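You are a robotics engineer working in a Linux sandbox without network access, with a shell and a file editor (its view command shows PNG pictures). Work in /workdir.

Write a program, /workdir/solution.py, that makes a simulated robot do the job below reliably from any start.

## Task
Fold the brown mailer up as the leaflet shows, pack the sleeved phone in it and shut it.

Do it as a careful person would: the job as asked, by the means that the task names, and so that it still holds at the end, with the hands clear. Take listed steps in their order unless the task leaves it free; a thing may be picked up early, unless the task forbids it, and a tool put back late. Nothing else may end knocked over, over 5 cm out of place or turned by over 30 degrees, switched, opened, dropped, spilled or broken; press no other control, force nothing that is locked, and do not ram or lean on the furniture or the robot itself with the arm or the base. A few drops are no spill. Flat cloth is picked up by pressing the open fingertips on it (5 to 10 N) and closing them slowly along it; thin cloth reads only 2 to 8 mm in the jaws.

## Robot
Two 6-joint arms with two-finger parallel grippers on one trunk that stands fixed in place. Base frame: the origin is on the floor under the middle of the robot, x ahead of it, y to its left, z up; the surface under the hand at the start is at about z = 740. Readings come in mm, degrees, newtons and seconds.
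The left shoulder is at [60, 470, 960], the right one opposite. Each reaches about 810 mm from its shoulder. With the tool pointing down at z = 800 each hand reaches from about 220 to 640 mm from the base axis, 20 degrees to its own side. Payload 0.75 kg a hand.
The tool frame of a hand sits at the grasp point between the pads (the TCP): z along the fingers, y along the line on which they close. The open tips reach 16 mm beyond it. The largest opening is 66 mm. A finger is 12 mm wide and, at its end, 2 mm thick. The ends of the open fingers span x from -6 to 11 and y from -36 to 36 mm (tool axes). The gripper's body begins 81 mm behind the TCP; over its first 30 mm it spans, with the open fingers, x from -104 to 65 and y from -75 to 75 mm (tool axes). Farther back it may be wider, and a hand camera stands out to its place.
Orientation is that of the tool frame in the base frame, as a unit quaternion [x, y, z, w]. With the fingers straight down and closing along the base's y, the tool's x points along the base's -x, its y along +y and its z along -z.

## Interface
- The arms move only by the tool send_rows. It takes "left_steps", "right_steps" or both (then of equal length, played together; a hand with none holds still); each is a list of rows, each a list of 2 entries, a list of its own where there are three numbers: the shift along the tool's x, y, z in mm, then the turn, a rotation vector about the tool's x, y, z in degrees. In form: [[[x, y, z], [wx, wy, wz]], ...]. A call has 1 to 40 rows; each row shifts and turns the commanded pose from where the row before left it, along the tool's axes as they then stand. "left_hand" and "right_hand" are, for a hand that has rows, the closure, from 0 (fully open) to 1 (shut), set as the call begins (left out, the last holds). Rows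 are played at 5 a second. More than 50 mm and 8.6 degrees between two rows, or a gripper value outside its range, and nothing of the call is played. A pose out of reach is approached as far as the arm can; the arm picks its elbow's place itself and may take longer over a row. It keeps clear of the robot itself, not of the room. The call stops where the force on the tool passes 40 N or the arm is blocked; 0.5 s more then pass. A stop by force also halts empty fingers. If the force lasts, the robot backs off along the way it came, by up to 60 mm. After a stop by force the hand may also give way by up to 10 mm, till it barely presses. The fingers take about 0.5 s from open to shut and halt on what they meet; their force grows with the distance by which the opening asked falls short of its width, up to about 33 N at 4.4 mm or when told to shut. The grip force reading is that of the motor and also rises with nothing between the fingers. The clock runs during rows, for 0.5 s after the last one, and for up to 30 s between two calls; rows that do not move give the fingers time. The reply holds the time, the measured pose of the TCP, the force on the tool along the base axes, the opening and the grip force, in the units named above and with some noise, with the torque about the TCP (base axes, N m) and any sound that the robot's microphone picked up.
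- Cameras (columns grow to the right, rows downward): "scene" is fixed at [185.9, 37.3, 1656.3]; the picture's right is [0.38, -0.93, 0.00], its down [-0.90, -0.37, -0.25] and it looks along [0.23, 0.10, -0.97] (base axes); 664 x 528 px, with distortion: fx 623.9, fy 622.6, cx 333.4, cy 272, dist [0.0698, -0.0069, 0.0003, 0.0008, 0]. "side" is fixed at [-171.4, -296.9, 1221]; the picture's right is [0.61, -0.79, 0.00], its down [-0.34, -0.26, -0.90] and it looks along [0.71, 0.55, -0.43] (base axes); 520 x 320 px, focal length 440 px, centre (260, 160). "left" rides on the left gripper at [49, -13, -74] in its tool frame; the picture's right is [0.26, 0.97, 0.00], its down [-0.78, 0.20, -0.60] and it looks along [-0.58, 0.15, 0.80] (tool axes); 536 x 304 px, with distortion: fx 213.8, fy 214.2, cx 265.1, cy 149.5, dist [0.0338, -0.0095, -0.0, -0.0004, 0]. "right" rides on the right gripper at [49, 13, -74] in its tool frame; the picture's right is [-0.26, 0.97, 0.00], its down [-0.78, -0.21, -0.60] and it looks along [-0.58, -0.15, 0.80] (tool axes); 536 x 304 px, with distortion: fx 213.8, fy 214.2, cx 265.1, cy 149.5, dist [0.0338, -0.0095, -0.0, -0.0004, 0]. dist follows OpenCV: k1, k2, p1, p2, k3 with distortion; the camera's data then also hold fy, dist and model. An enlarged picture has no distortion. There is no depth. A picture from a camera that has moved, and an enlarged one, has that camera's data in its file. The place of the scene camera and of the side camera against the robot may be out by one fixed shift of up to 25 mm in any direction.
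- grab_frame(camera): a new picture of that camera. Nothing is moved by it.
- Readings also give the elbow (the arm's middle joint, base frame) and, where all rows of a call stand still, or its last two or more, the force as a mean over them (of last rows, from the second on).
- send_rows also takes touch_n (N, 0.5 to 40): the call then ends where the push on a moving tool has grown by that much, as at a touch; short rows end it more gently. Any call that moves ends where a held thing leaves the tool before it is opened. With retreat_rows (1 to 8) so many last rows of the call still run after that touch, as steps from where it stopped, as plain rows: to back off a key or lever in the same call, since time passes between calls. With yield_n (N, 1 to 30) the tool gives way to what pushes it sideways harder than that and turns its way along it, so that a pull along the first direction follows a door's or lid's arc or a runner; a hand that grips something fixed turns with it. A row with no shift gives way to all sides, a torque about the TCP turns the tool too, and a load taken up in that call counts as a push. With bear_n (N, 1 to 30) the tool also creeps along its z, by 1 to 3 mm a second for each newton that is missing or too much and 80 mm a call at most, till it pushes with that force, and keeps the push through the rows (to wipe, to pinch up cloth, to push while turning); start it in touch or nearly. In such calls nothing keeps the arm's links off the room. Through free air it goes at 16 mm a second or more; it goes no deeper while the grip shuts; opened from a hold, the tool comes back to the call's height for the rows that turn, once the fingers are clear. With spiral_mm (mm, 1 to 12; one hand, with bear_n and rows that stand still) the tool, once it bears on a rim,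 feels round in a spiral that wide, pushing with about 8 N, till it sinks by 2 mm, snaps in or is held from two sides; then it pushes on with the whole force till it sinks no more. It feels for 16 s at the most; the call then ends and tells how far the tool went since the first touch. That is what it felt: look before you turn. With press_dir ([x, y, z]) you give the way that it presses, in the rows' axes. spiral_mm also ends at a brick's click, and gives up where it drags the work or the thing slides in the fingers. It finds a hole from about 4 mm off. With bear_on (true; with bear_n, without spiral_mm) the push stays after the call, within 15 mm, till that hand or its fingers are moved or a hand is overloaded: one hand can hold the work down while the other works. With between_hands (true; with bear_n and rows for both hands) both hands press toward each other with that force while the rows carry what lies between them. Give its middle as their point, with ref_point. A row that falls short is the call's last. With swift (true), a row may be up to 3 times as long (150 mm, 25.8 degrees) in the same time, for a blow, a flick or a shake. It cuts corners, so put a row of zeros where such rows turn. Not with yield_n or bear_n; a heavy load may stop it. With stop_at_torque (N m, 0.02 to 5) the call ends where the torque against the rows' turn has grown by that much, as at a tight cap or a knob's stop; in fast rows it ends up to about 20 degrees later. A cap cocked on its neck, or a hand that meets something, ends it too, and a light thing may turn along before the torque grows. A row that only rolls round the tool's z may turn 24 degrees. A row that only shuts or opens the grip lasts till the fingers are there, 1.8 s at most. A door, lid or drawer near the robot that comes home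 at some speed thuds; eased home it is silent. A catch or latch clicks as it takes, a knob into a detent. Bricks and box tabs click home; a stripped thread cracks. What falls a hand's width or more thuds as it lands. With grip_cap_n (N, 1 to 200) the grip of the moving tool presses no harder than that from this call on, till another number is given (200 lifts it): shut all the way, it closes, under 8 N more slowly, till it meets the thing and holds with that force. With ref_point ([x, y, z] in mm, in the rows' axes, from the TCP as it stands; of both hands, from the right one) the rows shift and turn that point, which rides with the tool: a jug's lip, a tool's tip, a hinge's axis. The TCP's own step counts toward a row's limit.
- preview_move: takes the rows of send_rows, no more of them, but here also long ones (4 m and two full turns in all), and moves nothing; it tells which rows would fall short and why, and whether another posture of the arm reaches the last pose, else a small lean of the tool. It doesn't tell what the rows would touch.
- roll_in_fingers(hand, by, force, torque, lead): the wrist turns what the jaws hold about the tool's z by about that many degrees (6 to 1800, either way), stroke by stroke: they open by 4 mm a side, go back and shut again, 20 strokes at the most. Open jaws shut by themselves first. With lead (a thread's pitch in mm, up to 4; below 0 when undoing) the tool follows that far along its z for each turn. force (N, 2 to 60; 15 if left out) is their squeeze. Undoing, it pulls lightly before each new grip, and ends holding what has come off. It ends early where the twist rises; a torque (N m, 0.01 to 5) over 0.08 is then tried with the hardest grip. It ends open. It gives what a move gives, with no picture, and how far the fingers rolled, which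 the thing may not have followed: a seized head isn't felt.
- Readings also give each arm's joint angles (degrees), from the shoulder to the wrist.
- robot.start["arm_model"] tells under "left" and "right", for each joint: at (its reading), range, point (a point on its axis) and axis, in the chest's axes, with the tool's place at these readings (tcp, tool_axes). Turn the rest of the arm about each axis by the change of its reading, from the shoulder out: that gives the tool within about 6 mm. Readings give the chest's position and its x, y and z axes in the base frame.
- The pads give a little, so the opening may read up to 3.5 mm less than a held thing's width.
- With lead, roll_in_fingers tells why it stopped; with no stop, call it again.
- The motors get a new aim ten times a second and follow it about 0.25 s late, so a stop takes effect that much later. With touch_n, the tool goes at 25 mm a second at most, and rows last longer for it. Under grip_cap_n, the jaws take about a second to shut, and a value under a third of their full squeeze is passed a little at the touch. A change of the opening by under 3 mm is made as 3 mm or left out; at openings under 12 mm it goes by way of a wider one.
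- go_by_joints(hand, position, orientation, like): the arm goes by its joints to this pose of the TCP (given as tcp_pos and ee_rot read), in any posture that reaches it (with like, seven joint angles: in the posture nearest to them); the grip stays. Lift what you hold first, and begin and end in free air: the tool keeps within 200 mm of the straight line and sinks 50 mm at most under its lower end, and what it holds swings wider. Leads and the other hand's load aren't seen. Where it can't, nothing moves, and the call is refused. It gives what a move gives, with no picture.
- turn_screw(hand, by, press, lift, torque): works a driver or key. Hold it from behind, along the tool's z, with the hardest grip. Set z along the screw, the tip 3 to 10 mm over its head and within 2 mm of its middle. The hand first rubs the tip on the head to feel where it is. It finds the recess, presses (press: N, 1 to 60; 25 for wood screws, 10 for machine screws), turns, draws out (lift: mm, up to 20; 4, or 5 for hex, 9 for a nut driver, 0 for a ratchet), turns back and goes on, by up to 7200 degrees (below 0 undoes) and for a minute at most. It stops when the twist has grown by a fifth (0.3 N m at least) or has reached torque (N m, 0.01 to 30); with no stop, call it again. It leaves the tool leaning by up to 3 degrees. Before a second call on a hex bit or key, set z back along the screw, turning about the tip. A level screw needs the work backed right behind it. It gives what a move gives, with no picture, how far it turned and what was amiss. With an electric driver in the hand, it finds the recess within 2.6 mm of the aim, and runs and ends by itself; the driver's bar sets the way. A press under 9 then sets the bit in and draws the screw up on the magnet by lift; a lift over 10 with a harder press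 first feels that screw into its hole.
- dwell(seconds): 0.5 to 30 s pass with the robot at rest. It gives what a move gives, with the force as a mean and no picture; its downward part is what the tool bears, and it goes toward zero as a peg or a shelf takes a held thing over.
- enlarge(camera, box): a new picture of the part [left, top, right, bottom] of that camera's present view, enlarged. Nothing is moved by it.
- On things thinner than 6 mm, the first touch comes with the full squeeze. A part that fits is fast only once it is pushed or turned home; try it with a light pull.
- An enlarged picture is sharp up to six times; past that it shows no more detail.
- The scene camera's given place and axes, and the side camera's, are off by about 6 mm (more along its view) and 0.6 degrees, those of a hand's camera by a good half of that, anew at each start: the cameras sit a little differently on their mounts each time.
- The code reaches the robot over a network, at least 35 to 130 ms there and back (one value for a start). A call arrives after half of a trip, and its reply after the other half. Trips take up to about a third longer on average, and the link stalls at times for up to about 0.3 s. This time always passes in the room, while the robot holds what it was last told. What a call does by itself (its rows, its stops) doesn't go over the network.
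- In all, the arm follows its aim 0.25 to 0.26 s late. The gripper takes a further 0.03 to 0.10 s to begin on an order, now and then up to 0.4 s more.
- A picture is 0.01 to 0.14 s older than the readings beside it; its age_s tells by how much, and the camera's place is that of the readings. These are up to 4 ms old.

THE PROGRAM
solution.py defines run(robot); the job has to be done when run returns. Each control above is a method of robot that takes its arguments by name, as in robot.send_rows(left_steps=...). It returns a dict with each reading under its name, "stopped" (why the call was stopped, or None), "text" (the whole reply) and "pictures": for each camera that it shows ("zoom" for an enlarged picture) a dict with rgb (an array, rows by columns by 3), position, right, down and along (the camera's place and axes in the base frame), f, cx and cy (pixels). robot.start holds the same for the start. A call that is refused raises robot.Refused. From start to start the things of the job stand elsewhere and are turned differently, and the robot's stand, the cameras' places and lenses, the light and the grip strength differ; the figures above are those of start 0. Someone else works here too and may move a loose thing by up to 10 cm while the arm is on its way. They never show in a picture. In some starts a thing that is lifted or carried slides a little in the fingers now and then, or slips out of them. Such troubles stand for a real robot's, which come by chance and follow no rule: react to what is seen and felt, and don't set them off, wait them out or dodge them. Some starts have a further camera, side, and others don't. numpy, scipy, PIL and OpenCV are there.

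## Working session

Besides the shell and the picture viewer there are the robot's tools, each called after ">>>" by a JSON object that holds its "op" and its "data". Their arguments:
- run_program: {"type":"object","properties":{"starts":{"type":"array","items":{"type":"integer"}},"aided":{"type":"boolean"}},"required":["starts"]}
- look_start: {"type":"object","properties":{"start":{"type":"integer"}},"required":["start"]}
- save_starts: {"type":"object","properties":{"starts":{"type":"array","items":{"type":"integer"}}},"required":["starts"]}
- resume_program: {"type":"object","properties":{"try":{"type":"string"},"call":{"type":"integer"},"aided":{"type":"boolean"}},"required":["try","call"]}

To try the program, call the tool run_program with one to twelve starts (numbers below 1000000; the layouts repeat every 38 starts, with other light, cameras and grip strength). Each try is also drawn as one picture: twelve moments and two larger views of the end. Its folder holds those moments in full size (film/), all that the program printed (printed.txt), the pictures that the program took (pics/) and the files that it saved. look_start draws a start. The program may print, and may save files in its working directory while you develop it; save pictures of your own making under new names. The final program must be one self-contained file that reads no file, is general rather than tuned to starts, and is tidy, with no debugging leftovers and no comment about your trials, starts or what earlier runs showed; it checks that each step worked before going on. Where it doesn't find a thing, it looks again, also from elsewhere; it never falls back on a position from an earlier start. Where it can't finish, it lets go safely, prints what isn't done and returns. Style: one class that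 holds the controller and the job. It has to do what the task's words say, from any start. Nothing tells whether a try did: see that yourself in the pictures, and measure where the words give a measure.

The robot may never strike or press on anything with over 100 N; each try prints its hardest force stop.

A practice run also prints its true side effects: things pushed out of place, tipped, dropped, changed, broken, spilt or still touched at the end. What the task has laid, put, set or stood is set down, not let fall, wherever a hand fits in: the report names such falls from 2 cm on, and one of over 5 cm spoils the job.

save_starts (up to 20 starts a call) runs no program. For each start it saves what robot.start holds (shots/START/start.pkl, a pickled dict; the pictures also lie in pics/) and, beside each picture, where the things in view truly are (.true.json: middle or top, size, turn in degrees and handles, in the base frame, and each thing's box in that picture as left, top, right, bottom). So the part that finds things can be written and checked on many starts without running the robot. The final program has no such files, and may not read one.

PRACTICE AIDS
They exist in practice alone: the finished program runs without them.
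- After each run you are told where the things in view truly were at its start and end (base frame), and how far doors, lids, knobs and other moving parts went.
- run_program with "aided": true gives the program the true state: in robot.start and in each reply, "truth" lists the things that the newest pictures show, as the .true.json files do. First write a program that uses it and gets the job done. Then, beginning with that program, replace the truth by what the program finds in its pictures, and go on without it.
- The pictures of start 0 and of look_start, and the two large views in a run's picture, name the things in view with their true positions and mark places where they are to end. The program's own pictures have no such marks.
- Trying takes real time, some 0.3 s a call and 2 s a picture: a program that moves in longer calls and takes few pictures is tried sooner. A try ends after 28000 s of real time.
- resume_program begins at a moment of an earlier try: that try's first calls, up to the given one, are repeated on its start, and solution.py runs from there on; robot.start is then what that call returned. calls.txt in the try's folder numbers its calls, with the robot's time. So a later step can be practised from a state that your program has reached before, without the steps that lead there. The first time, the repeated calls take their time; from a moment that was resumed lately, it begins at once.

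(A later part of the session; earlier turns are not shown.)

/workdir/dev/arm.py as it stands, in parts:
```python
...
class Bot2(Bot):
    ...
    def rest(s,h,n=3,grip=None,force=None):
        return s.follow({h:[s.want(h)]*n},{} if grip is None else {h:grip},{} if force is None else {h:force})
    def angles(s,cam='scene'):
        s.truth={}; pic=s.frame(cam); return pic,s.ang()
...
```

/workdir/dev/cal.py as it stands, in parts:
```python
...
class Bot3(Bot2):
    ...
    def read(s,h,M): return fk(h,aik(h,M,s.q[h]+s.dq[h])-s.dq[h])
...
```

```bash
cd /workdir; cat dev/exp23.py; cat runs/023_start25/printed.txt; cat runs/024_start25/printed.txt; cat runs/015_start25/printed.txt | tail -4
```

```text
import sys; sys.path.insert(0,'/workdir/dev')
from core import *
def run(robot):
    b=Core(robot); k=b.load('015'); M=k['M']; P=lambda x,y,z:app(M,[x,y,z]); D=lambda *v:M[:3,:3]@np.array(v,float); Mi=inv(M); h='left'
    RL=lambda be:aim(D(0,sind(be),-cosd(be)),x=D(-1,0,0)); X=-30
    def rep(t,cams=()):
        w=b.r['left_opening']; a=b.ang(*cams); m=b.truth.get('brown mailer',{})
        print(t,'O',app(Mi,b.tip(h,fing(-1,w))),'I',app(Mi,b.tip(h,fing(1,w))),w,b.r['left_gripper_force'],b.r['left_ft_force']@M[:3,:3],a,m.get('centre'),m.get('yaw'),m.get('tilt'))
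    I=lambda y,z,be,w:at(P(X,y,z),RL(be),fing(1,w)); b.fpt[h]=fing(1,58)
    b.swing(left=I(-42,40,2,60),grip={h:60})
    b.mv(left=I(-42,8,2,60),mm=10); b.mv(left=I(-42,2.8,2.6,60),mm=2,hold=2); rep('down')
    b.rest(h,4,force=[0,0,-10]); rep('press',[h])
    b.rest(h,8,grip=0,grip_cap_n=12); rep('pinch',[h]); w=b.r['left_opening']
    for phi in (8,16,24,32,40):
        b.follow({h:[I(-43.5,2.8,-t,w) for t in np.linspace(phi-8,phi,6)[1:]]},hold=1); rep(phi,[h])
    b.follow({h:[I(-43.5,2.8,-t,w) for t in np.linspace(38,20,8)]},hold=1); rep('back',[h])
    b.rest(h,4,force=[0,0,0]); b.rest(h,4,grip=66); rep('open',[h])
    b.fpt[h]=TIP
    C=lambda t,r:at(P(X,-54-r*cosd(t),1.4+r*sind(t)),RL(90-t))
    b.mv(left=at(P(X,-64,50),RL(10))); b.mv(left=at(P(X,-64,12),RL(10)),mm=6); rep('straddle',[h])
    b.rest(h,10,grip=0,grip_cap_n=200); rep('clamp',[h])
    b.dump(M=M)
down O [ -30.4 -102.4    0.7] I [-30.4 -42.6   3.3] 59.8 0.1 [0.2 1.  8.1] {} None None None
press O [ -30.5 -102.4    0.6] I [-30.2 -42.7   3.3] 59.8 0.0 [ 2.6  2.8 18.2] {} [374.0, 25.0, 742.0] -91.0 0
pinch O [ -30.3 -102.1    0.4] I [-30.1 -47.2   3. ] 55.0 10.0 [ 1.8  0.3 16.8] {} [371.0, 25.0, 741.0] -91.0 0
8 O [ -31.2 -100.6   10.8] I [-30.9 -46.9   3. ] 54.3 9.7 [-8.9 -8.2 15.6] {'front': 13.5} [371.0, 25.0, 741.0] -91.0 0
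16 O [-31.4 -98.3  18.1] I [-31.2 -47.    3.1] 53.5 9.8 [-9.4 -7.5 16.6] {'front': 23.0} [372.0, 25.0, 741.0] -91.0 0
24 O [-31.2 -94.6  24.3] I [-31.1 -47.8   3.2] 51.4 8.3 [-9.2 -9.8 15.9] {'front': 32.3} [372.0, 24.0, 741.0] -91.0 0
32 O [-32.7 -77.   17.3] I [-32.7 -55.6   3.9] 25.2 0.1 [-5.  -3.7  5.8] {'front': 10.8, 'outerL': 0.5} [369.0, 25.0, 742.0] -91.0 0
40 O [-36.1 -65.4   6.4] I [-36.1 -65.4   6.4] 0.0 25.6 [-8.9 -9.4  2.4] {'front': 10.8, 'outerL': 0.5} [365.0, 26.0, 742.0] -91.0 0
back O [-34.9 -70.    4.5] I [-34.9 -70.    4.5] 0.0 25.7 [ 7.7  7.4 -0.7] {'front': 10.8, 'outerL': 0.5} [365.0, 26.0, 742.0] -91.0 0
open O [ -29.2 -101.7   26.2] I [-29.  -39.9   4. ] 65.7 0.0 [ 3.   0.5 -1.4] {'front': 10.8, 'outerL': 0.3} [373.0, 24.0, 741.0] -91.0 0
straddle O [-29.8 -97.3   6.1] I [-29.5 -32.6  17.4] 65.7 0.0 [1.4 0.5 3.5] {'front': 7.7, 'outerL': 0.3} [373.0, 24.0, 746.0] -91.0 5
clamp O [-31.2 -65.5   8.6] I [-31.2 -65.5   8.6] 0.0 25.9 [2.1 0.7 1.1] {'front': 8.8, 'outerL': 0.3, 'back': -0.3, 'outerR': 0.4} [384.0, 22.0, 742.0] -93.0 0
dump state at 98.8
pinch O [-101.5    0.3] I [-44.1   2.6] 57.4 12.0 [ 1.8  0.4 18.8] None [372.0, 25.0, 741.0] -91.0 0
6 O [-100.1    8.5] I [-51.2   3. ] 49.2 12.4 [-8.9 -7.9 16.5] 10.0 [373.0, 25.0, 741.0] -91.0 0
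12 O [-78.5   6.2] I [-65.1   3.3] 13.7 0.0 [-0.4  0.6  7.6] None [368.0, 26.0, 742.0] -91.0 0
20 O [-73.1   3.2] I [-73.1   3.2] 0.0 26.2 [-7.  -6.3  4.7] None [360.0, 28.0, 742.0] -90.0 0
28 O [-71.9   3.3] I [-71.9   3.3] 0.0 25.2 [-6.6 -7.1  1.7] None [360.0, 28.0, 742.0] -90.0 0
36 O [-68.7   6.4] I [-68.7   6.4] 0.0 26.1 [-8.4 -7.9  1.8] None [360.0, 28.0, 742.0] -90.0 0
back O [-73.6   3.8] I [-73.6   3.8] 0.0 25.7 [ 7.5  6.6 -2.9] None [359.0, 28.0, 742.0] -90.0 0
open O [-106.6   31.4] I [-44.5   8.9] 66.0 0.2 [ 7.5  6.2 -2.5] None [359.0, 28.0, 742.0] -90.0 0
pinch2 O [-80.7   3.4] I [-80.7   3.4] 0.0 25.0 [-1.8 -1.   0.9] None [365.0, 28.0, 742.0] -90.0 0
12 O [-81.1   2.9] I [-81.1   2.9] 0.0 25.7 [-8.5 -5.2 16.7] None [365.0, 28.0, 742.0] -90.0 0
24 O [-80.9   2.6] I [-80.9   2.6] 0.0 25.8 [-11.2  -8.3  17.1] None [365.0, 28.0, 742.0] -90.0 0
34 O [-81.1   2.9] I [-81.1   2.9] 0.0 25.8 [-12.8  -8.6  17.4] None [365.0, 28.0, 742.0] -90.0 0
dump state at 106.0
(242, np.float64(0.13)) [-0.6 -2.5 -5.6] [-0.06, 0.52, 0.14, -0.32, -0.04, 0.38] [ 1. -1. -1. -1. -1.  1.]
cal 0.58 [0.43, 0.93, -1.08, -3.37, 2.0, 0.76, -1.17, -0.91, 1.68, 0.28, 0.18, 0.13, -0.57, -0.51, 0.16, 2.87, -0.15, 0.8, 1.1, 1.15, -0.24, 0.18, 0.1, 0.08, -0.9, -0.57, -0.12]
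[373.4  25.9 740. ] [ -0.   -0.  -91.1]
dump state at 62.2
```

```bash
mkdir -p /workdir/src; cd /workdir/src; cat > a_base.py <<'E'
"""Fold the brown mailer, pack the sleeved phone in it and shut it.

Lengths are in mm, angles in degrees and forces in N. The mailer's frame has its
origin under the middle of the base panel, x along its length and y toward the lid.
"""
import math

import cv2
import numpy as np
from scipy.ndimage import gaussian_filter, map_coordinates
from scipy.optimize import least_squares
from scipy.spatial.transform import Rotation

inv = np.linalg.inv
norm = np.linalg.norm


# ---------------------------------------------------------------- geometry

def sin(a):
    return np.sin(np.radians(a))


def cos(a):
    return np.cos(np.radians(a))


def wrap(a):
    return (a + 180) % 360 - 180


def rot(x=0., y=0., z=0.):
    """Rotation matrix of a rotation vector."""
    angle = math.sqrt(x * x + y * y + z * z)
    if angle < 1e-9:
        return np.eye(3)
    k = np.array([[0, -z, y], [z, 0, -x], [-y, x, 0]]) / angle
    return np.eye(3) + sin(angle) * k + (1 - cos(angle)) * k @ k


def rotvec(matrix):
    return np.degrees(Rotation.from_matrix(matrix).as_rotvec())


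def pose(position=(0, 0, 0), turn=np.eye(3)):
    result = np.eye(4)
    result[:3, :3], result[:3, 3] = turn, position
    return result


def apply(frame, points):
    return np.asarray(points, float) @ frame[:3, :3].T + frame[:3, 3]


def on_table(x, y, yaw):
    return pose((x, y, TABLE), rot(z=yaw))


def yaw_of(frame):
    return math.degrees(math.atan2(frame[1, 0], frame[0, 0]))


def steps(first, last, size):
    """Evenly spaced values after `first` up to `last`, at most `size` apart."""
    return np.linspace(first, last, max(1, math.ceil(abs(last - first) / size)) + 1)[1:]


# ---------------------------------------------------------------- the arms

TABLE = 740.
HANDS = ('left', 'right')
SIDE = {'left': 1, 'right': -1}
OTHER = {'left': 'right', 'right': 'left'}
OPEN = 66.
TIP = np.array([3.5, 0, 16])
JOINT_RANGE = np.array([[-175, 175], [-104, 71], [2, 178], [-175, 175], [6, 126], [-175, 175]])
JOINT_STIFFNESS = np.radians([150, 265, 240, 70, 82, 50])   # N m per degree
CAMERA_MOUNT = {'left': pose((48.7, -12.85, -73.7), rot(-31.14, -23.96, 72.43)),
                'right': pose((48.7, 12.85, -73.7), rot(-25.67, -33.37, 100.79))}


class Trouble(Exception):
    """A move was stopped or cannot be made."""


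def links(hand, q):
    """Frames of the six joints and of the tool."""
    s = SIDE[hand]
    frames = [pose((60, 470 * s, 960), rot(z=-s * q[0]))]
    for shift, turn in (((0, 0, 0), rot(y=q[1])), ((59.55, 0, 300), rot(y=q[2] - 90)),
                        ((200, 0, 0), rot(x=-s * q[3])), ((100, 0, 0), rot(y=q[4])),
                        ((100, 0, 0), rot(x=-s * q[5])), ((99.7, 0, 0), rot(y=90))):
        frames.append(frames[-1] @ pose(shift, turn))
    return frames


def tool_pose(hand, q):
    return links(hand, q)[-1]


def joints_for(hand, target):
    """Joint angles for a tool pose, with the wrist bent downward."""
    s = SIDE[hand]
    upper, slant = math.hypot(59.55, 300), math.degrees(math.atan2(59.55, 300))
    wrist = target[:3, 3] - 199.7 * target[:3, 2] - (60, 470 * s, 960)
    out, far = math.hypot(*wrist[:2]), norm(wrist)
    spread = (upper ** 2 + far ** 2 - 300 ** 2) / (2 * upper * far)
    if spread > 1:
        raise Trouble(f'the {hand} hand cannot reach so far')
    up = math.atan2(wrist[2], out) + math.acos(spread)
    q1 = -s * math.degrees(math.atan2(wrist[1], wrist[0]))
    q2 = 90 - math.degrees(up) - slant
    q3 = 90 - q2 - math.degrees(math.atan2(wrist[2] - upper * math.sin(up), out - upper * math.cos(up)))
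    r = (rot(z=-s * q1) @ rot(y=q2 + q3 - 90)).T @ target[:3, :3] @ rot(y=-90)
    return np.array([q1, q2, q3, -s * math.degrees(math.atan2(r[1, 0], -r[2, 0])),
                     math.degrees(math.acos(np.clip(r[0, 0], -1, 1))),
                     -s * math.degrees(math.atan2(r[0, 1], r[0, 2]))])


def leeway(q):
    """Distance of the nearest joint from the end of its range."""
    return min((q - JOINT_RANGE[:, 0]).min(), (JOINT_RANGE[:, 1] - q).min())


def overdrive(hand, q, heading, force, point):
    """How far to command each joint beyond q to beat sag and friction and to push with a force."""
    frames, s = links(hand, q), SIDE[hand]
    elbow, wrist = (math.hypot(*(frames[i][:2, 3] - frames[0][:2, 3])) / 1000 for i in (2, 4))
    sag = np.array([0, .21 + .25 * elbow + 2.3 * wrist, .21 + .37 * (wrist - elbow), 0, .02, 0])
    friction = np.array([.15, .61 + 1.84 * elbow + .2 * wrist, .41, .14, .17, .17])
    contact = apply(frames[-1], point)
    torque = [sign * np.cross(frame[:3, axis], contact - frame[:3, 3]) @ force / 1000
              for frame, axis, sign in zip(frames, (2, 1, 1, 0, 1, 0), (-s, 1, 1, -s, 1, -s))]
    return heading * friction - sag + torque / JOINT_STIFFNESS


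def aim(azimuth, dip, roll=0.):
    """Tool axes with the fingers along an azimuth, dipped below level; at roll 0 the jaws are level."""
    return rot(z=azimuth) @ rot(y=dip - 90) @ np.diag([-1., 1, -1]) @ rot(z=roll)


def place(position, axes, point=TIP):
    """Tool pose that brings a point of the tool to a position."""
    return pose(np.asarray(position, float) - axes @ point, axes)


def fingertip(finger, opening, back=0.):
    """Point on the pad of a finger (+1 or -1 along the tool's y), `back` mm from its end."""
    return np.array([3.5, finger * opening / 2, 16 - back])


def line(start, end, mm, degrees):
    """Tool poses that take the fingertips straight from one pose to another."""
    turn = rotvec(end[:3, :3] @ start[:3, :3].T)
    first, last = apply(start, TIP), apply(end, TIP)
    count = max(1, math.ceil(norm(last - first) / mm), math.ceil(norm(turn) / degrees))
    return [place(first + (last - first) * t, rot(*turn * t) @ start[:3, :3]) for t in steps(0, count, 1) / count]


# ---------------------------------------------------------------- the mailer

CARD = 2.8
MID = CARD / 2


def mirrored(half):
    return half + [(-x, y) for x, y in half[::-1] if x]


def die_cut():
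    """For each panel: its parent, a point on its crease, the crease's axis and its flat outline."""
    ear = [(90, 56.4), (135.5, 56.6), (139.2, 60.6), (139.2, 81), (114.3, 95.2), (90, 96.8)]
    inner = [(145.1, 51.2), (187.3, 48.3), (187.3, 38.5), (190.1, 36.7), (190.1, 19.5), (187.3, 17.7)]
    wing = [(82, 101.3), (87.7, 102.4), (93.7, 106), (99.6, 112.3), (105.6, 121), (111.5, 132.3),
            (117.5, 145.8), (117.5, 184.5), (82, 196.8)]
    across = lambda half: half + [(x, -y) for x, y in half[::-1]]
    panels = {
        'base': (None, None, None, mirrored([(93.2, -54), (93.2, 54)])),
        'front': ('base', (0, -54), (-1, 0),
                  mirrored([(0, -88.3), (5.4, -89.7), (9.4, -93.6), (10.8, -99), (90, -99), (90, -54)])),
        'back': ('base', (0, 54), (1, 0), mirrored([(90, 54), (90, 99)])),
        'lid': ('back', (0, 99), (1, 0), mirrored([(82, 99), (82, 203.5)])),
        'tuck': ('lid', (0, 203.5), (1, 0),
                 mirrored([(77.2, 203.5), (77.2, 220.5), (75.5, 229), (70.8, 236), (63.6, 240.8), (55.2, 242.5)]))}
    for hand in HANDS:
        s = -SIDE[hand]
        for name, parent, crease, outline in (
                ('outer', 'base', 93.2, across([(93.2, 54), (98.5, 55.3), (138.2, 55.3)])),
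                ('top', f'{hand} outer', 138.2, across([(138.2, 51.2), (145.1, 51.2)])),
                ('inner', f'{hand} top', 145.1, across(inner)),
                ('front ear', 'front', 90, [(x, -y) for x, y in ear]),
                ('back ear', 'back', 90, ear),
                ('wing', 'lid', 82, wing)):
            panels[f'{hand} {name}'] = (parent, (s * crease, 0), (0, -s), [(s * x, y) for x, y in outline])
    return panels


PANELS = die_cut()


def panel_frames(box, angles):
    """Frames that carry each panel from the flat blank to its place."""
    frames = {'base': box}
    for name, (parent, crease, axis, _) in PANELS.items():
        if parent:
            turn = rot(axis[0] * angles.get(name, 0), axis[1] * angles.get(name, 0))
            pivot = np.array([*crease, MID])
            frames[name] = frames[parent] @ pose(pivot - turn @ pivot, turn)
    return frames
E
cat > c_motion.py <<'E'


class MailerJob:
    """The controller of both arms and the job that they do."""

    def __init__(self, robot):
        self.robot = robot
        self.reply = robot.start
        self.zero = {h: np.zeros(6) for h in HANDS}       # true joint angles minus their readings
        self.mount = dict(CAMERA_MOUNT)
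        self.command, self.goal, self.heading, self.force = {}, {}, {}, {}
        self.contact = {h: TIP for h in HANDS}            # the point of each tool that pushes
        self.opening = {h: OPEN for h in HANDS}
        self.gate = {h: None for h in HANDS}              # where a hand at work came in
        for hand in HANDS:
            self.adopt(hand)
        self.box = None
        self.angle = dict.fromkeys(PANELS, 0.)

    # ------------------------------------------------------------ moving the arms

    def read_pose(self, hand):
        return pose(self.reply[hand + '_tcp_pos'], Rotation.from_quat(self.reply[hand + '_ee_rot']).as_matrix())

    def joints(self, hand):
        return joints_for(hand, self.read_pose(hand)) + self.zero[hand]

    def where(self, hand):
        """The true pose of a tool."""
        return tool_pose(hand, self.joints(hand))

    def wanted(self, hand):
        return tool_pose(hand, self.goal[hand])

    def adopt(self, hand):
        """Take the measured pose as the commanded one."""
        self.command[hand], self.goal[hand] = self.read_pose(hand), self.joints(hand)
        self.heading[hand], self.force[hand] = np.zeros(6), np.zeros(3)

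    def solve(self, hand, target):
        q = joints_for(hand, target)
        if leeway(q) < 0:
            raise Trouble(f'a joint of the {hand} arm would pass its range')
        return q

    def play(self, hand, path, forces=None, grip=None, **options):
        """Go through joint angles, one a row, pushing with the given forces (base axes)."""
        rows, last = [], self.command[hand]
        if forces is None:
            forces = [self.force[hand]] * len(path)
        for q, force in zip(path, forces):
            if abs(q - self.goal[hand]).max() > 60:
                raise Trouble(f'the {hand} wrist would flip')
            self.heading[hand] = np.clip(self.heading[hand] + (q - self.goal[hand]) / .04, -1, 1)
            self.goal[hand], self.force[hand] = q, force
            extra = overdrive(hand, q, self.heading[hand], force, self.contact[hand])
            command = tool_pose(hand, q - self.zero[hand] + extra)
            change = inv(last) @ command
            shift, turn = change[:3, 3], rotvec(change[:3, :3])
            parts = max(1, math.ceil(norm(shift) / 49), math.ceil(norm(turn) / 8.5))
            rows += [[(rot(*turn * i / parts).T @ shift / parts).tolist(), (turn / parts).tolist()]
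                     for i in range(parts)]
            last = command
        if grip is not None:
            options[hand + '_hand'] = 1 - grip / OPEN
            self.opening[hand] = grip
        for first in range(0, len(rows), 40):
            self.reply = self.robot.send_rows(**{hand + '_steps': rows[first:first + 40]}, **options)
            cause = self.reply['stopped'] or next((f'{k}: {v}' for k, v in self.reply.items() if 'out of reach' in k), None)
            if cause:
                for either in HANDS:
                    self.adopt(either)
                raise Trouble(cause)
        self.command[hand] = last

    def follow(self, hand, poses, forces=None, **options):
        """Go through tool poses and let the arm settle at the last."""
        path = [self.solve(hand, target) for target in poses]
        self.play(hand, path + path[-1:], forces and list(forces) + list(forces)[-1:], **options)

    def glide(self, hand, target, mm=25, degrees=7, **options):
        self.follow(hand, line(self.wanted(hand), target, mm, degrees), **options)

    def shift(self, hand, vector, mm=25, **options):
        self.glide(hand, pose(vector) @ self.wanted(hand), mm, **options)

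    def stay(self, hand, rows=4, force=None, **options):
        """Keep the pose while the force changes or the fingers move."""
        before = self.force[hand]
        after = before if force is None else np.array(force, float)
        self.play(hand, [self.goal[hand]] * rows, [before + (after - before) * min(1, (i + 1) / 3) for i in range(rows)], **options)

    def swing(self, hand, target, **options):
        """Go to a pose by the joints, through free air."""
        start, end = self.goal[hand], self.solve(hand, target)
        count = max(1, math.ceil((abs(end - start) / (6, 6, 6, 10, 8, 12)).max()))
        path = [start + (end - start) * t for t in steps(0, count, 1) / count] + [end]
        self.play(hand, path, [np.zeros(3)] * len(path), **options)

    def jump(self, hand, target):
        """Go to a pose by the robot's own joint move, which also sets the command anew."""
        q = self.solve(hand, target)
        command = tool_pose(hand, q - self.zero[hand])
        self.reply = self.robot.go_by_joints(
            hand=hand, position=command[:3, 3].tolist(),
            orientation=Rotation.from_matrix(command[:3, :3]).as_quat().tolist(),
            like=np.insert(q - self.zero[hand], 2, 0).tolist())
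        self.adopt(hand)
        self.command[hand], self.goal[hand] = command, q

    def wait(self, seconds):
        self.reply = self.robot.dwell(seconds=seconds)

    def rest_pose(self, hand):
        return pose((270, 350 * SIDE[hand], 960), aim(-40 * SIDE[hand], 80))

    def enter(self, hand, target, opening, out=120, up=80):
        """Come to a pose near the work from above and from the hand's own side."""
        self.gate[hand] = gate = pose((0, out * SIDE[hand], up)) @ target
        self.swing(hand, gate, grip=opening)
        self.glide(hand, target)

    def leave(self, hand, up=0):
        """Lift off the work, go out the way the hand came in, and rest."""
        if up:
            self.stay(hand, 3, force=(0, 0, 0))
            self.shift(hand, (0, 0, up), 12)
        if self.gate[hand] is not None:
            self.glide(hand, self.gate[hand])
            self.gate[hand] = None
        self.contact[hand] = TIP
        self.swing(hand, self.rest_pose(hand))

    def press(self, hand, target, force):
        """Set the fingertips down where a pose has them touch, and bear on that surface."""
        self.glide(hand, pose((0, 0, 6)) @ target, 10)
        self.glide(hand, pose((0, 0, -2)) @ target, 2)
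        self.goal[hand] = self.joints(hand)
        self.stay(hand, force=(0, 0, -force))
E
cat > e_ops.py <<'E'

    # ------------------------------------------------------------ handling the mailer

    def at(self, position, axes, point=TIP):
        """Tool pose from a position and axes in the mailer's frame."""
        return self.box @ place(position, axes, point)

    def along(self, vector):
        return self.box[:3, :3] @ np.asarray(vector, float)

    def hold(self, hand, x, y, azimuth, dip, opening=OPEN, force=14, up=50):
        """Hold the card down with both fingertips."""
        target = self.at((x, y, CARD), aim(azimuth, dip), (9.5, 0, 16))
        self.enter(hand, pose((0, 0, up)) @ target, opening)
        self.press(hand, target, force)

    def drag(self, hand, grip, route, force=8):
        """Press on a thing with the tool at `grip` in its frame, and slide it through the poses of a route."""
        self.enter(hand, pose((0, 0, 60)) @ route[0] @ grip, OPEN, out=60, up=60)
        self.press(hand, route[0] @ grip, force)
        height = pose((0, 0, self.wanted(hand)[2, 3] - (route[0] @ grip)[2, 3]))
        path = []
        for start, end in zip(route, route[1:]):
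            path += line(height @ start @ grip, height @ end @ grip, 10, 4)
        self.follow(hand, path)
        self.gate[hand] = pose((0, 60 * SIDE[hand], 120)) @ self.wanted(hand)
        self.leave(hand, up=60)

    def flap_tool(self, crease, inward, roll):
        """For a flap on a crease: a function from (inward distance, height, dip, finger point) to a tool
        pose with the jaws across the crease, and the sign of the outer finger."""
        axis = np.array([cos(inward), sin(inward), 0])
        outer = -np.sign(aim(inward, 90, roll)[:, 1] @ axis)
        return (lambda a, z, dip, point: self.at(np.array([*crease, z]) + a * axis, aim(inward, dip, roll), point)), outer

    def pry(self, hand, crease, inward, roll, reach, squeeze, angle):
        """Pinch a flat flap between its edge and a fingertip on the card, and tip it up off the table."""
        tool, outer = self.flap_tool(crease, inward, roll)
        opening = min(OPEN - 1, reach + 16)
        inset = opening - reach - 4
        self.contact[hand] = inner = fingertip(-outer, opening)
        start = tool(inset, CARD, 90 + math.degrees(-CARD / opening), inner)
        self.enter(hand, pose((0, 0, 30)) @ start, opening, out=60)
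        self.press(hand, start, 13)
        self.dbg('pressed', hand)
        self.stay(hand, 7, grip=opening - 14, grip_cap_n=squeeze)
        self.dbg('pinched', hand)
        width = self.reply[hand + '_opening']
        pivot = apply(self.where(hand), fingertip(-outer, width))
        tilt = lambda a: place(pivot, tool(0, 0, 90 + a, TIP)[:3, :3], fingertip(-outer, width))
        most = angle * reach / width
        self.follow(hand, [tilt(a) for a in steps(-2, most, 1.5)])
        self.dbg('lifted', hand)
        self.wait(8)
        self.dbg('held', hand)
        self.follow(hand, [tilt(a) for a in steps(most, most / 2, 2)])
        self.stay(hand, 4, grip=OPEN, grip_cap_n=200)
        self.leave(hand, up=30)
E
cat > z_tail.py <<'E'


def run(robot):
    MailerJob(robot).run()
E
cat > /workdir/dev/dj.py <<'E'
"""dev wrapper round the assembled job"""
import glob,pickle,numpy as np
src=''.join(open(f).read() for f in sorted(glob.glob('/workdir/src/[a-y]_*.py'))); open('/workdir/dev/job.py','w').write(src)
from job import *
np.set_printoptions(precision=1,suppress=True,linewidth=220)
NM={'front wall':'front','back wall':'back','lid':'lid','tuck flap':'tuck'}
for h in HANDS: NM.update({f'{h} {a}':f'{h} {b}' for a,b in {'outer wall':'outer','wall top':'top','inner wall':'inner','front ear':'front ear','back ear':'back ear','lid wing':'wing'}.items()})
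SH=lambda n:''.join(w[0].upper() if w in HANDS else w[0]+'e' if w in('front','back') and 'ear' in n else '' if w=='ear' else w for w in n.split())
def fit_truth(T):
    A=[];B=[]
    if 'brown mailer' not in T: return None
    A.append((0,0)); B.append(T['brown mailer']['centre'][:2]); y0=T['brown mailer']['yaw']
    for k,p in (('front wall',(0,-54)),('back wall',(0,54)),('left outer wall',(-93.2,0)),('right outer wall',(93.2,0))):
        if 'brown mailer '+k in T: A.append(p); B.append(T['brown mailer '+k]['pivot'][:2])
    A=np.c_[np.array(A,float),np.zeros(len(A))]; B=np.array(B)
    x=least_squares(lambda x:np.r_[(apply(on_table(*x),A)[:,:2]-B).ravel(),x[2]-y0],[*B[0],y0]).x
    return on_table(*x)
class Dev(MailerJob):
    quiet=False
    def truth(s,*cams):
        T={}
        for c in cams:
            for t in s.robot.grab_frame(camera=c).get('truth',[]): T[t['name']]=t
        return T,{NM[k[13:]]:t['now'] for k,t in T.items() if k[13:] in NM}
    def dbg(s,tag,hand=None,cams=None):
        if s.quiet: return
        T,a=s.truth(*(cams or ([hand] if hand else ['scene']))); m=T.get('brown mailer',{}); o=''
        if hand:
            Mi=inv(s.box); w=s.reply[hand+'_opening']; c=s.contact[hand]; c=np.array([c[0],np.sign(c[1])*w/2,c[2]])
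            o=f"pt {apply(Mi@s.where(hand),c)} err {apply(Mi@s.where(hand),TIP)-apply(Mi@s.wanted(hand),TIP)} w {w} g {s.reply[hand+'_gripper_force']} F {s.reply[hand+'_ft_force']@s.box[:3,:3]} oF {s.reply[OTHER[hand]+'_ft_force']@s.box[:3,:3]}"
        last=getattr(s,'_a',{}); print(tag,o,{SH(k):v for k,v in a.items() if abs(v-last.get(k,0))>1.2},*([m['centre'],m['yaw'],m['tilt']] if m else [])); s._a={**last,**{k:v for k,v in a.items() if abs(v-last.get(k,0))>1.2}}
    def tlook(s):
        T,a=s.truth('scene'); s.T=T; b=fit_truth(T); s.box=s.box if b is None else b; s.angle.update(a)
        print('LOOK',s.box[:2,3],round(yaw_of(s.box),1),{SH(k):v for k,v in s.angle.items() if abs(v)>1})
    def dump(s,name='state'):
        pickle.dump({a:v for a,v in s.__dict__.items() if a not in('robot','reply')},open(name+'.pkl','wb')); s.robot.dwell(seconds=.5); print('DUMP',name)
    def load(s,run,name='state'):
        s.__dict__.update(pickle.load(open(glob.glob(f'/workdir/runs/{run}*/{name}.pkl')[0],'rb')))
E
cat > /workdir/solution.py <<'E'
import sys; sys.path.insert(0,'/workdir/dev')
from dj import *
def run(robot):
    j=Dev(robot); d,k=pickle.load(open('/workdir/runs/015_start25/state.pkl','rb')); j.zero=d['dq']; j.mount=d['X']
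    for h in HANDS: j.jump(h,j.rest_pose(h))
    j.tlook()
    j.drag('left',place((0,20,CARD),aim(90,90)),[j.box,on_table(350,30,0)])
    j.tlook(); j.dump('y0')
    j.pry('right',(-25,-54),90,90,45,12,25); j.tlook()
    j.pry('left',(0,203.5),-90,-90,39,12,25); j.tlook(); j.dump('pried')
E
```

```text
(no output)
```

>>> {"op": "resume_program", "data": {"try": "015_start25", "call": 32, "aided": true}}

```text
start 25: the program crashed; ended at 111 s after 23 calls; force stops 0; side effects: return box is still touched; return box front is still touched; picture: runs/032_start25/film.png
truly, at the start (base frame, mm): brown mailer middle [374.0, 25.0, 741.0], turned -91.0 degrees; sleeved phone middle [375.0, -280.0, 756.0], turned -137.0 degrees; brown mailer inside top [378.0, 25.0, 743.0], turned -91.0 degrees; brown mailer right inner wall middle [370.0, -142.0, 741.0], turned to 0.0 degrees (shut 90.0, open 0.0); brown mailer right wall top middle [371.0, -117.0, 741.0], turned to 0.0 degrees (shut 90.0, open 0.0); blue parts tray middle [375.0, -280.0, 745.0], turned -137.0 degrees; brown mailer right outer wall middle [371.0, -91.0, 741.0], turned to 0.0 degrees (shut 90.0, open 0.0); brown mailer right front ear middle [296.0, -86.0, 741.0], turned to -0.0 degrees (shut 90.0, open 0.0); brown mailer right back ear middle [446.0, -90.0, 741.0], turned to 0.0 degrees (shut 90.0, open 0.0); brown mailer front wall middle [298.0, 27.0, 741.0], turned to 0.0 degrees (shut 90.0, open 0.0); brown mailer left front ear middle [301.0, 140.0, 741.0], turned to -0.0 degrees (shut 90.0, open 0.0); brown mailer left outer wall middle [377.0, 141.0, 741.0], turned to 0.0 degrees (shut 90.0, open 0.0); brown mailer left wall top middle [377.0, 167.0, 741.0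], turned to 0.0 degrees (shut 90.0, open 0.0); brown mailer right lid wing middle [525.0, -76.0, 741.0], turned to 0.0 degrees (shut 90.0, open 0.0); brown mailer left inner wall middle [378.0, 192.0, 741.0], turned to 0.0 degrees (shut 90.0, open 0.0); brown mailer back wall middle [451.0, 23.0, 741.0], turned to -0.0 degrees (shut 90.0, open 0.0)
truly, at the end (base frame, mm): brown mailer middle [369.0, 57.0, 741.0], turned -91.0 degrees; sleeved phone middle [375.0, -280.0, 756.0], turned -137.0 degrees; brown mailer inside top [373.0, 57.0, 743.0], turned -91.0 degrees; brown mailer front wall middle [292.0, 58.0, 742.0], turned to 0.0 degrees (shut 90.0, open 0.0); brown mailer left front ear middle [295.0, 171.0, 742.0], turned to 0.0 degrees (shut 90.0, open 0.0); brown mailer left outer wall middle [370.0, 173.0, 742.0], turned to 0.0 degrees (shut 90.0, open 0.0); brown mailer right front ear middle [292.0, -55.0, 742.0], turned to 0.0 degrees (shut 90.0, open 0.0); brown mailer left wall top middle [370.0, 199.0, 742.0], turned to -0.0 degrees (shut 90.0, open 0.0); brown mailer back wall middle [445.0, 56.0, 742.0], turned to -0.0 degrees (shut 90.0, open 0.0); brown mailer right outer wall middle [367.0, -59.0, 742.0], turned to 0.0 degrees (shut 90.0, open 0.0); brown mailer left inner wall middle [371.0, 224.0, 742.0], turned to -0.0 degrees (shut 90.0, open 0.0); brown mailer left back ear middle [445.0, 169.0, 742.0], turned to 0.0 degrees (shut 90.0, open 0.0); brown mailer right wall top middle [367.0, -85.0, 742.0], turned to -0.0 degrees (shut 90.0, open 0.0); brown mailer right back ear middle [443.0, -57.0, 742.0], turned to 0.0 degrees (shut 90.0, open 0.0); brown mailer right inner wall middle [367.0, -110.0, 742.0], turned to -0.0 degrees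 (shut 90.0, open 0.0); brown mailer lid middle [520.0, 55.0, 742.0], turned to -0.0 degrees (shut 90.0, open 0.0)
truly, parts that move: brown mailer right inner wall turns from 90 (shut) to 0 (open) degrees: 0 at the start, 0 to 0 on the way, -0 at the end; brown mailer right wall top turns from 90 (shut) to 0 (open) degrees: 0 at the start, 0 to 0 on the way, -0 at the end; brown mailer right outer wall turns from 90 (shut) to 0 (open) degrees: 0 at the start, 0 to 0 on the way, 0 at the end; brown mailer right front ear turns from 90 (shut) to 0 (open) degrees: -0 at the start, -0 to -0 on the way, 0 at the end; brown mailer right back ear turns from 90 (shut) to 0 (open) degrees: 0 at the start, 0 to 0 on the way, 0 at the end; brown mailer front wall turns from 90 (shut) to 0 (open) degrees: 0 at the start, 0 to 0.1 on the way, 0 at the end; brown mailer left front ear turns from 90 (shut) to 0 (open) degrees: -0 at the start, -0 to -0 on the way, 0 at the end; brown mailer left outer wall turns from 90 (shut) to 0 (open) degrees: 0 at the start, 0 to 0 on the way, 0 at the end
LOOK [374.  25.] -91.2 {}
LOOK [368.7  55.9] -90.4 {}
DUMP y0
pressed pt [-24.7 -42.1   2.8] err [-0.3  0.3 -0.1] w 61.2 g 0.6 F [ 8.2 -3.8 16.6] oF [ 1.   2.5 -0.7] {} [369.0, 57.0, 741.0] -91.0 0
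pinched pt [-24.4 -43.5   2.8] err [-0.   1.8 -0.1] w 55.4 g 9.6 F [ 3.6 -0.7 15.8] oF [ 1.7  1.5 -0.4] {} [369.0, 57.0, 741.0] -91.0 0
Traceback (most recent call last):
  File "solution.py", line 9, in run
    j.pry('right',(-25,-54),90,90,45,12,25); j.tlook()
    ~~~~~^^^^^^^^^^^^^^^^^^^^^^^^^^^^^^^^^^
  File "/workdir/dev/job.py", line 400, in pry
    self.follow(hand, [tilt(a) for a in steps(-2, most, 1.5)])
    ~~~~~~~~~~~^^^^^^^^^^^^^^^^^^^^^^^^^^^^^^^^^^^^^^^^^^^^^^^
  File "/workdir/dev/job.py", line 287, in follow
    path = [self.solve(hand, target) for target in poses]
            ~~~~~~~~~~^^^^^^^^^^^^^^
  File "/workdir/dev/job.py", line 252, in solve
    raise Trouble(f'a joint of the {hand} arm would pass its range')
job.Trouble: a joint of the right arm would pass its range
```

```bash
cd /workdir; ls -la . src dev; wc -l src/*.py dev/*.py
```

```text
.:
total 21096
drwxr-xr-x  8 agent agent    4096 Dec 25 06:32 .
drwxr-xr-x 22 root  root     4096 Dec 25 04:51 ..
drwxr-xr-x  3 agent agent    4096 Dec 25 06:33 dev
-rw-r--r--  1 agent agent 4661290 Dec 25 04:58 leaf.png
-rw-r--r--  1 agent agent 3153403 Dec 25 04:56 m0.png
-rw-r--r--  1 agent agent 3019873 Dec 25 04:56 m1.png
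-rw-r--r--  1 agent agent 3590847 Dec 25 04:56 m2.png
-rw-r--r--  1 agent agent    1074 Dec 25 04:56 montage.py
-rw-r--r--  1 agent agent 2131602 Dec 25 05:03 ortho.png
drwxr-xr-x  2 agent agent    4096 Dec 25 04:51 pics
drwxr-xr-x 36 agent agent    4096 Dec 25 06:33 runs
drwxr-xr-x 40 agent agent    4096 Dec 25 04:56 shots
-rw-r--r--  1 agent agent     486 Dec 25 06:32 solution.py
drwxr-xr-x  2 agent agent    4096 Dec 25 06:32 src
drwxr-xr-x  3 agent agent    4096 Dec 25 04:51 start0
-rw-r--r--  1 agent agent 2328534 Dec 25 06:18 v.png
-rw-r--r--  1 agent agent 2656457 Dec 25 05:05 v2.png

dev:
total 168
drwxr-xr-x 3 agent agent  4096 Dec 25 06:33 .
drwxr-xr-x 8 agent agent  4096 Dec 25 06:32 ..
-rw-r--r-- 1 agent agent 15322 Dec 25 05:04 D.pkl
drwxr-xr-x 2 agent agent  4096 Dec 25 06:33 __pycache__
-rw-r--r-- 1 agent agent  5001 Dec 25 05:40 arm.py
-rw-r--r-- 1 agent agent  2358 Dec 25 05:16 cal.py
-rw-r--r-- 1 agent agent  2935 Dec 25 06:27 chk.py
-rw-r--r-- 1 agent agent  7876 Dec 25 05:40 core.py
-rw-r--r-- 1 agent agent  2837 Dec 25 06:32 dj.py
-rw-r--r-- 1 agent agent  1383 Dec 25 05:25 exp14.py
-rw-r--r-- 1 agent agent   753 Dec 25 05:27 exp15_survey.py
-rw-r--r-- 1 agent agent  1840 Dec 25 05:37 exp19.py
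-rw-r--r-- 1 agent agent  1451 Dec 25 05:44 exp23.py
-rw-r--r-- 1 agent agent  1266 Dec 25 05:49 exp25.py
-rw-r--r-- 1 agent agent   914 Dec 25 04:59 geom.py
-rw-r--r-- 1 agent agent 17722 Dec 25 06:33 job.py
-rw-r--r-- 1 agent agent  4392 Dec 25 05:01 lib.py
-rw-r--r-- 1 agent agent  2380 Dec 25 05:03 model.py
-rw-r--r-- 1 agent agent  1057 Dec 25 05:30 plot.py
-rw-r--r-- 1 agent agent  2788 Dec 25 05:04 pnp.py
-rw-r--r-- 1 agent agent   634 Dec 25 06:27 t1.py
-rw-r--r-- 1 agent agent  1254 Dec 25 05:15 t_c.py
-rw-r--r-- 1 agent agent   319 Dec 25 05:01 t_fk.py
-rw-r--r-- 1 agent agent  1261 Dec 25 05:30 t_fr.py
-rw-r--r-- 1 agent agent   536 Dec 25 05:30 t_fr2.py
-rw-r--r-- 1 agent agent  1141 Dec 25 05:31 t_fr3.py
-rw-r--r-- 1 agent agent   874 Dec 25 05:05 t_g.py
-rw-r--r-- 1 agent agent   620 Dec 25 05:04 t_h.py
-rw-r--r-- 1 agent agent  1111 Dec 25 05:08 t_id.py
-rw-r--r-- 1 agent agent   494 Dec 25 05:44 t_lay.py
-rw-r--r-- 1 agent agent   882 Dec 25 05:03 t_out.py
-rw-r--r-- 1 agent agent   438 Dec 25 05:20 t_v.py

src:
total 32
drwxr-xr-x 2 agent agent 4096 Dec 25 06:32 .
drwxr-xr-x 8 agent agent 4096 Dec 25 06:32 ..
-rw-r--r-- 1 agent agent 8159 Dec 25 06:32 a_base.py
-rw-r--r-- 1 agent agent 6521 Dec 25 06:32 c_motion.py
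-rw-r--r-- 1 agent agent 3042 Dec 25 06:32 e_ops.py
-rw-r--r-- 1 agent agent   45 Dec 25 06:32 z_tail.py
  209 src/a_base.py
  139 src/c_motion.py
   58 src/e_ops.py
    4 src/z_tail.py
   82 dev/arm.py
   43 dev/cal.py
   45 dev/chk.py
  128 dev/core.py
   38 dev/dj.py
   21 dev/exp14.py
   14 dev/exp15_survey.py
   26 dev/exp19.py
   22 dev/exp23.py
   20 dev/exp25.py
   17 dev/geom.py
  406 dev/job.py
   86 dev/lib.py
   38 dev/model.py
   15 dev/plot.py
   42 dev/pnp.py
    9 dev/t1.py
   27 dev/t_c.py
    7 dev/t_fk.py
   19 dev/t_fr.py
    8 dev/t_fr2.py
   21 dev/t_fr3.py
   14 dev/t_g.py
   13 dev/t_h.py
   23 dev/t_id.py
   10 dev/t_lay.py
   18 dev/t_out.py
    8 dev/t_v.py
 1630 total
```

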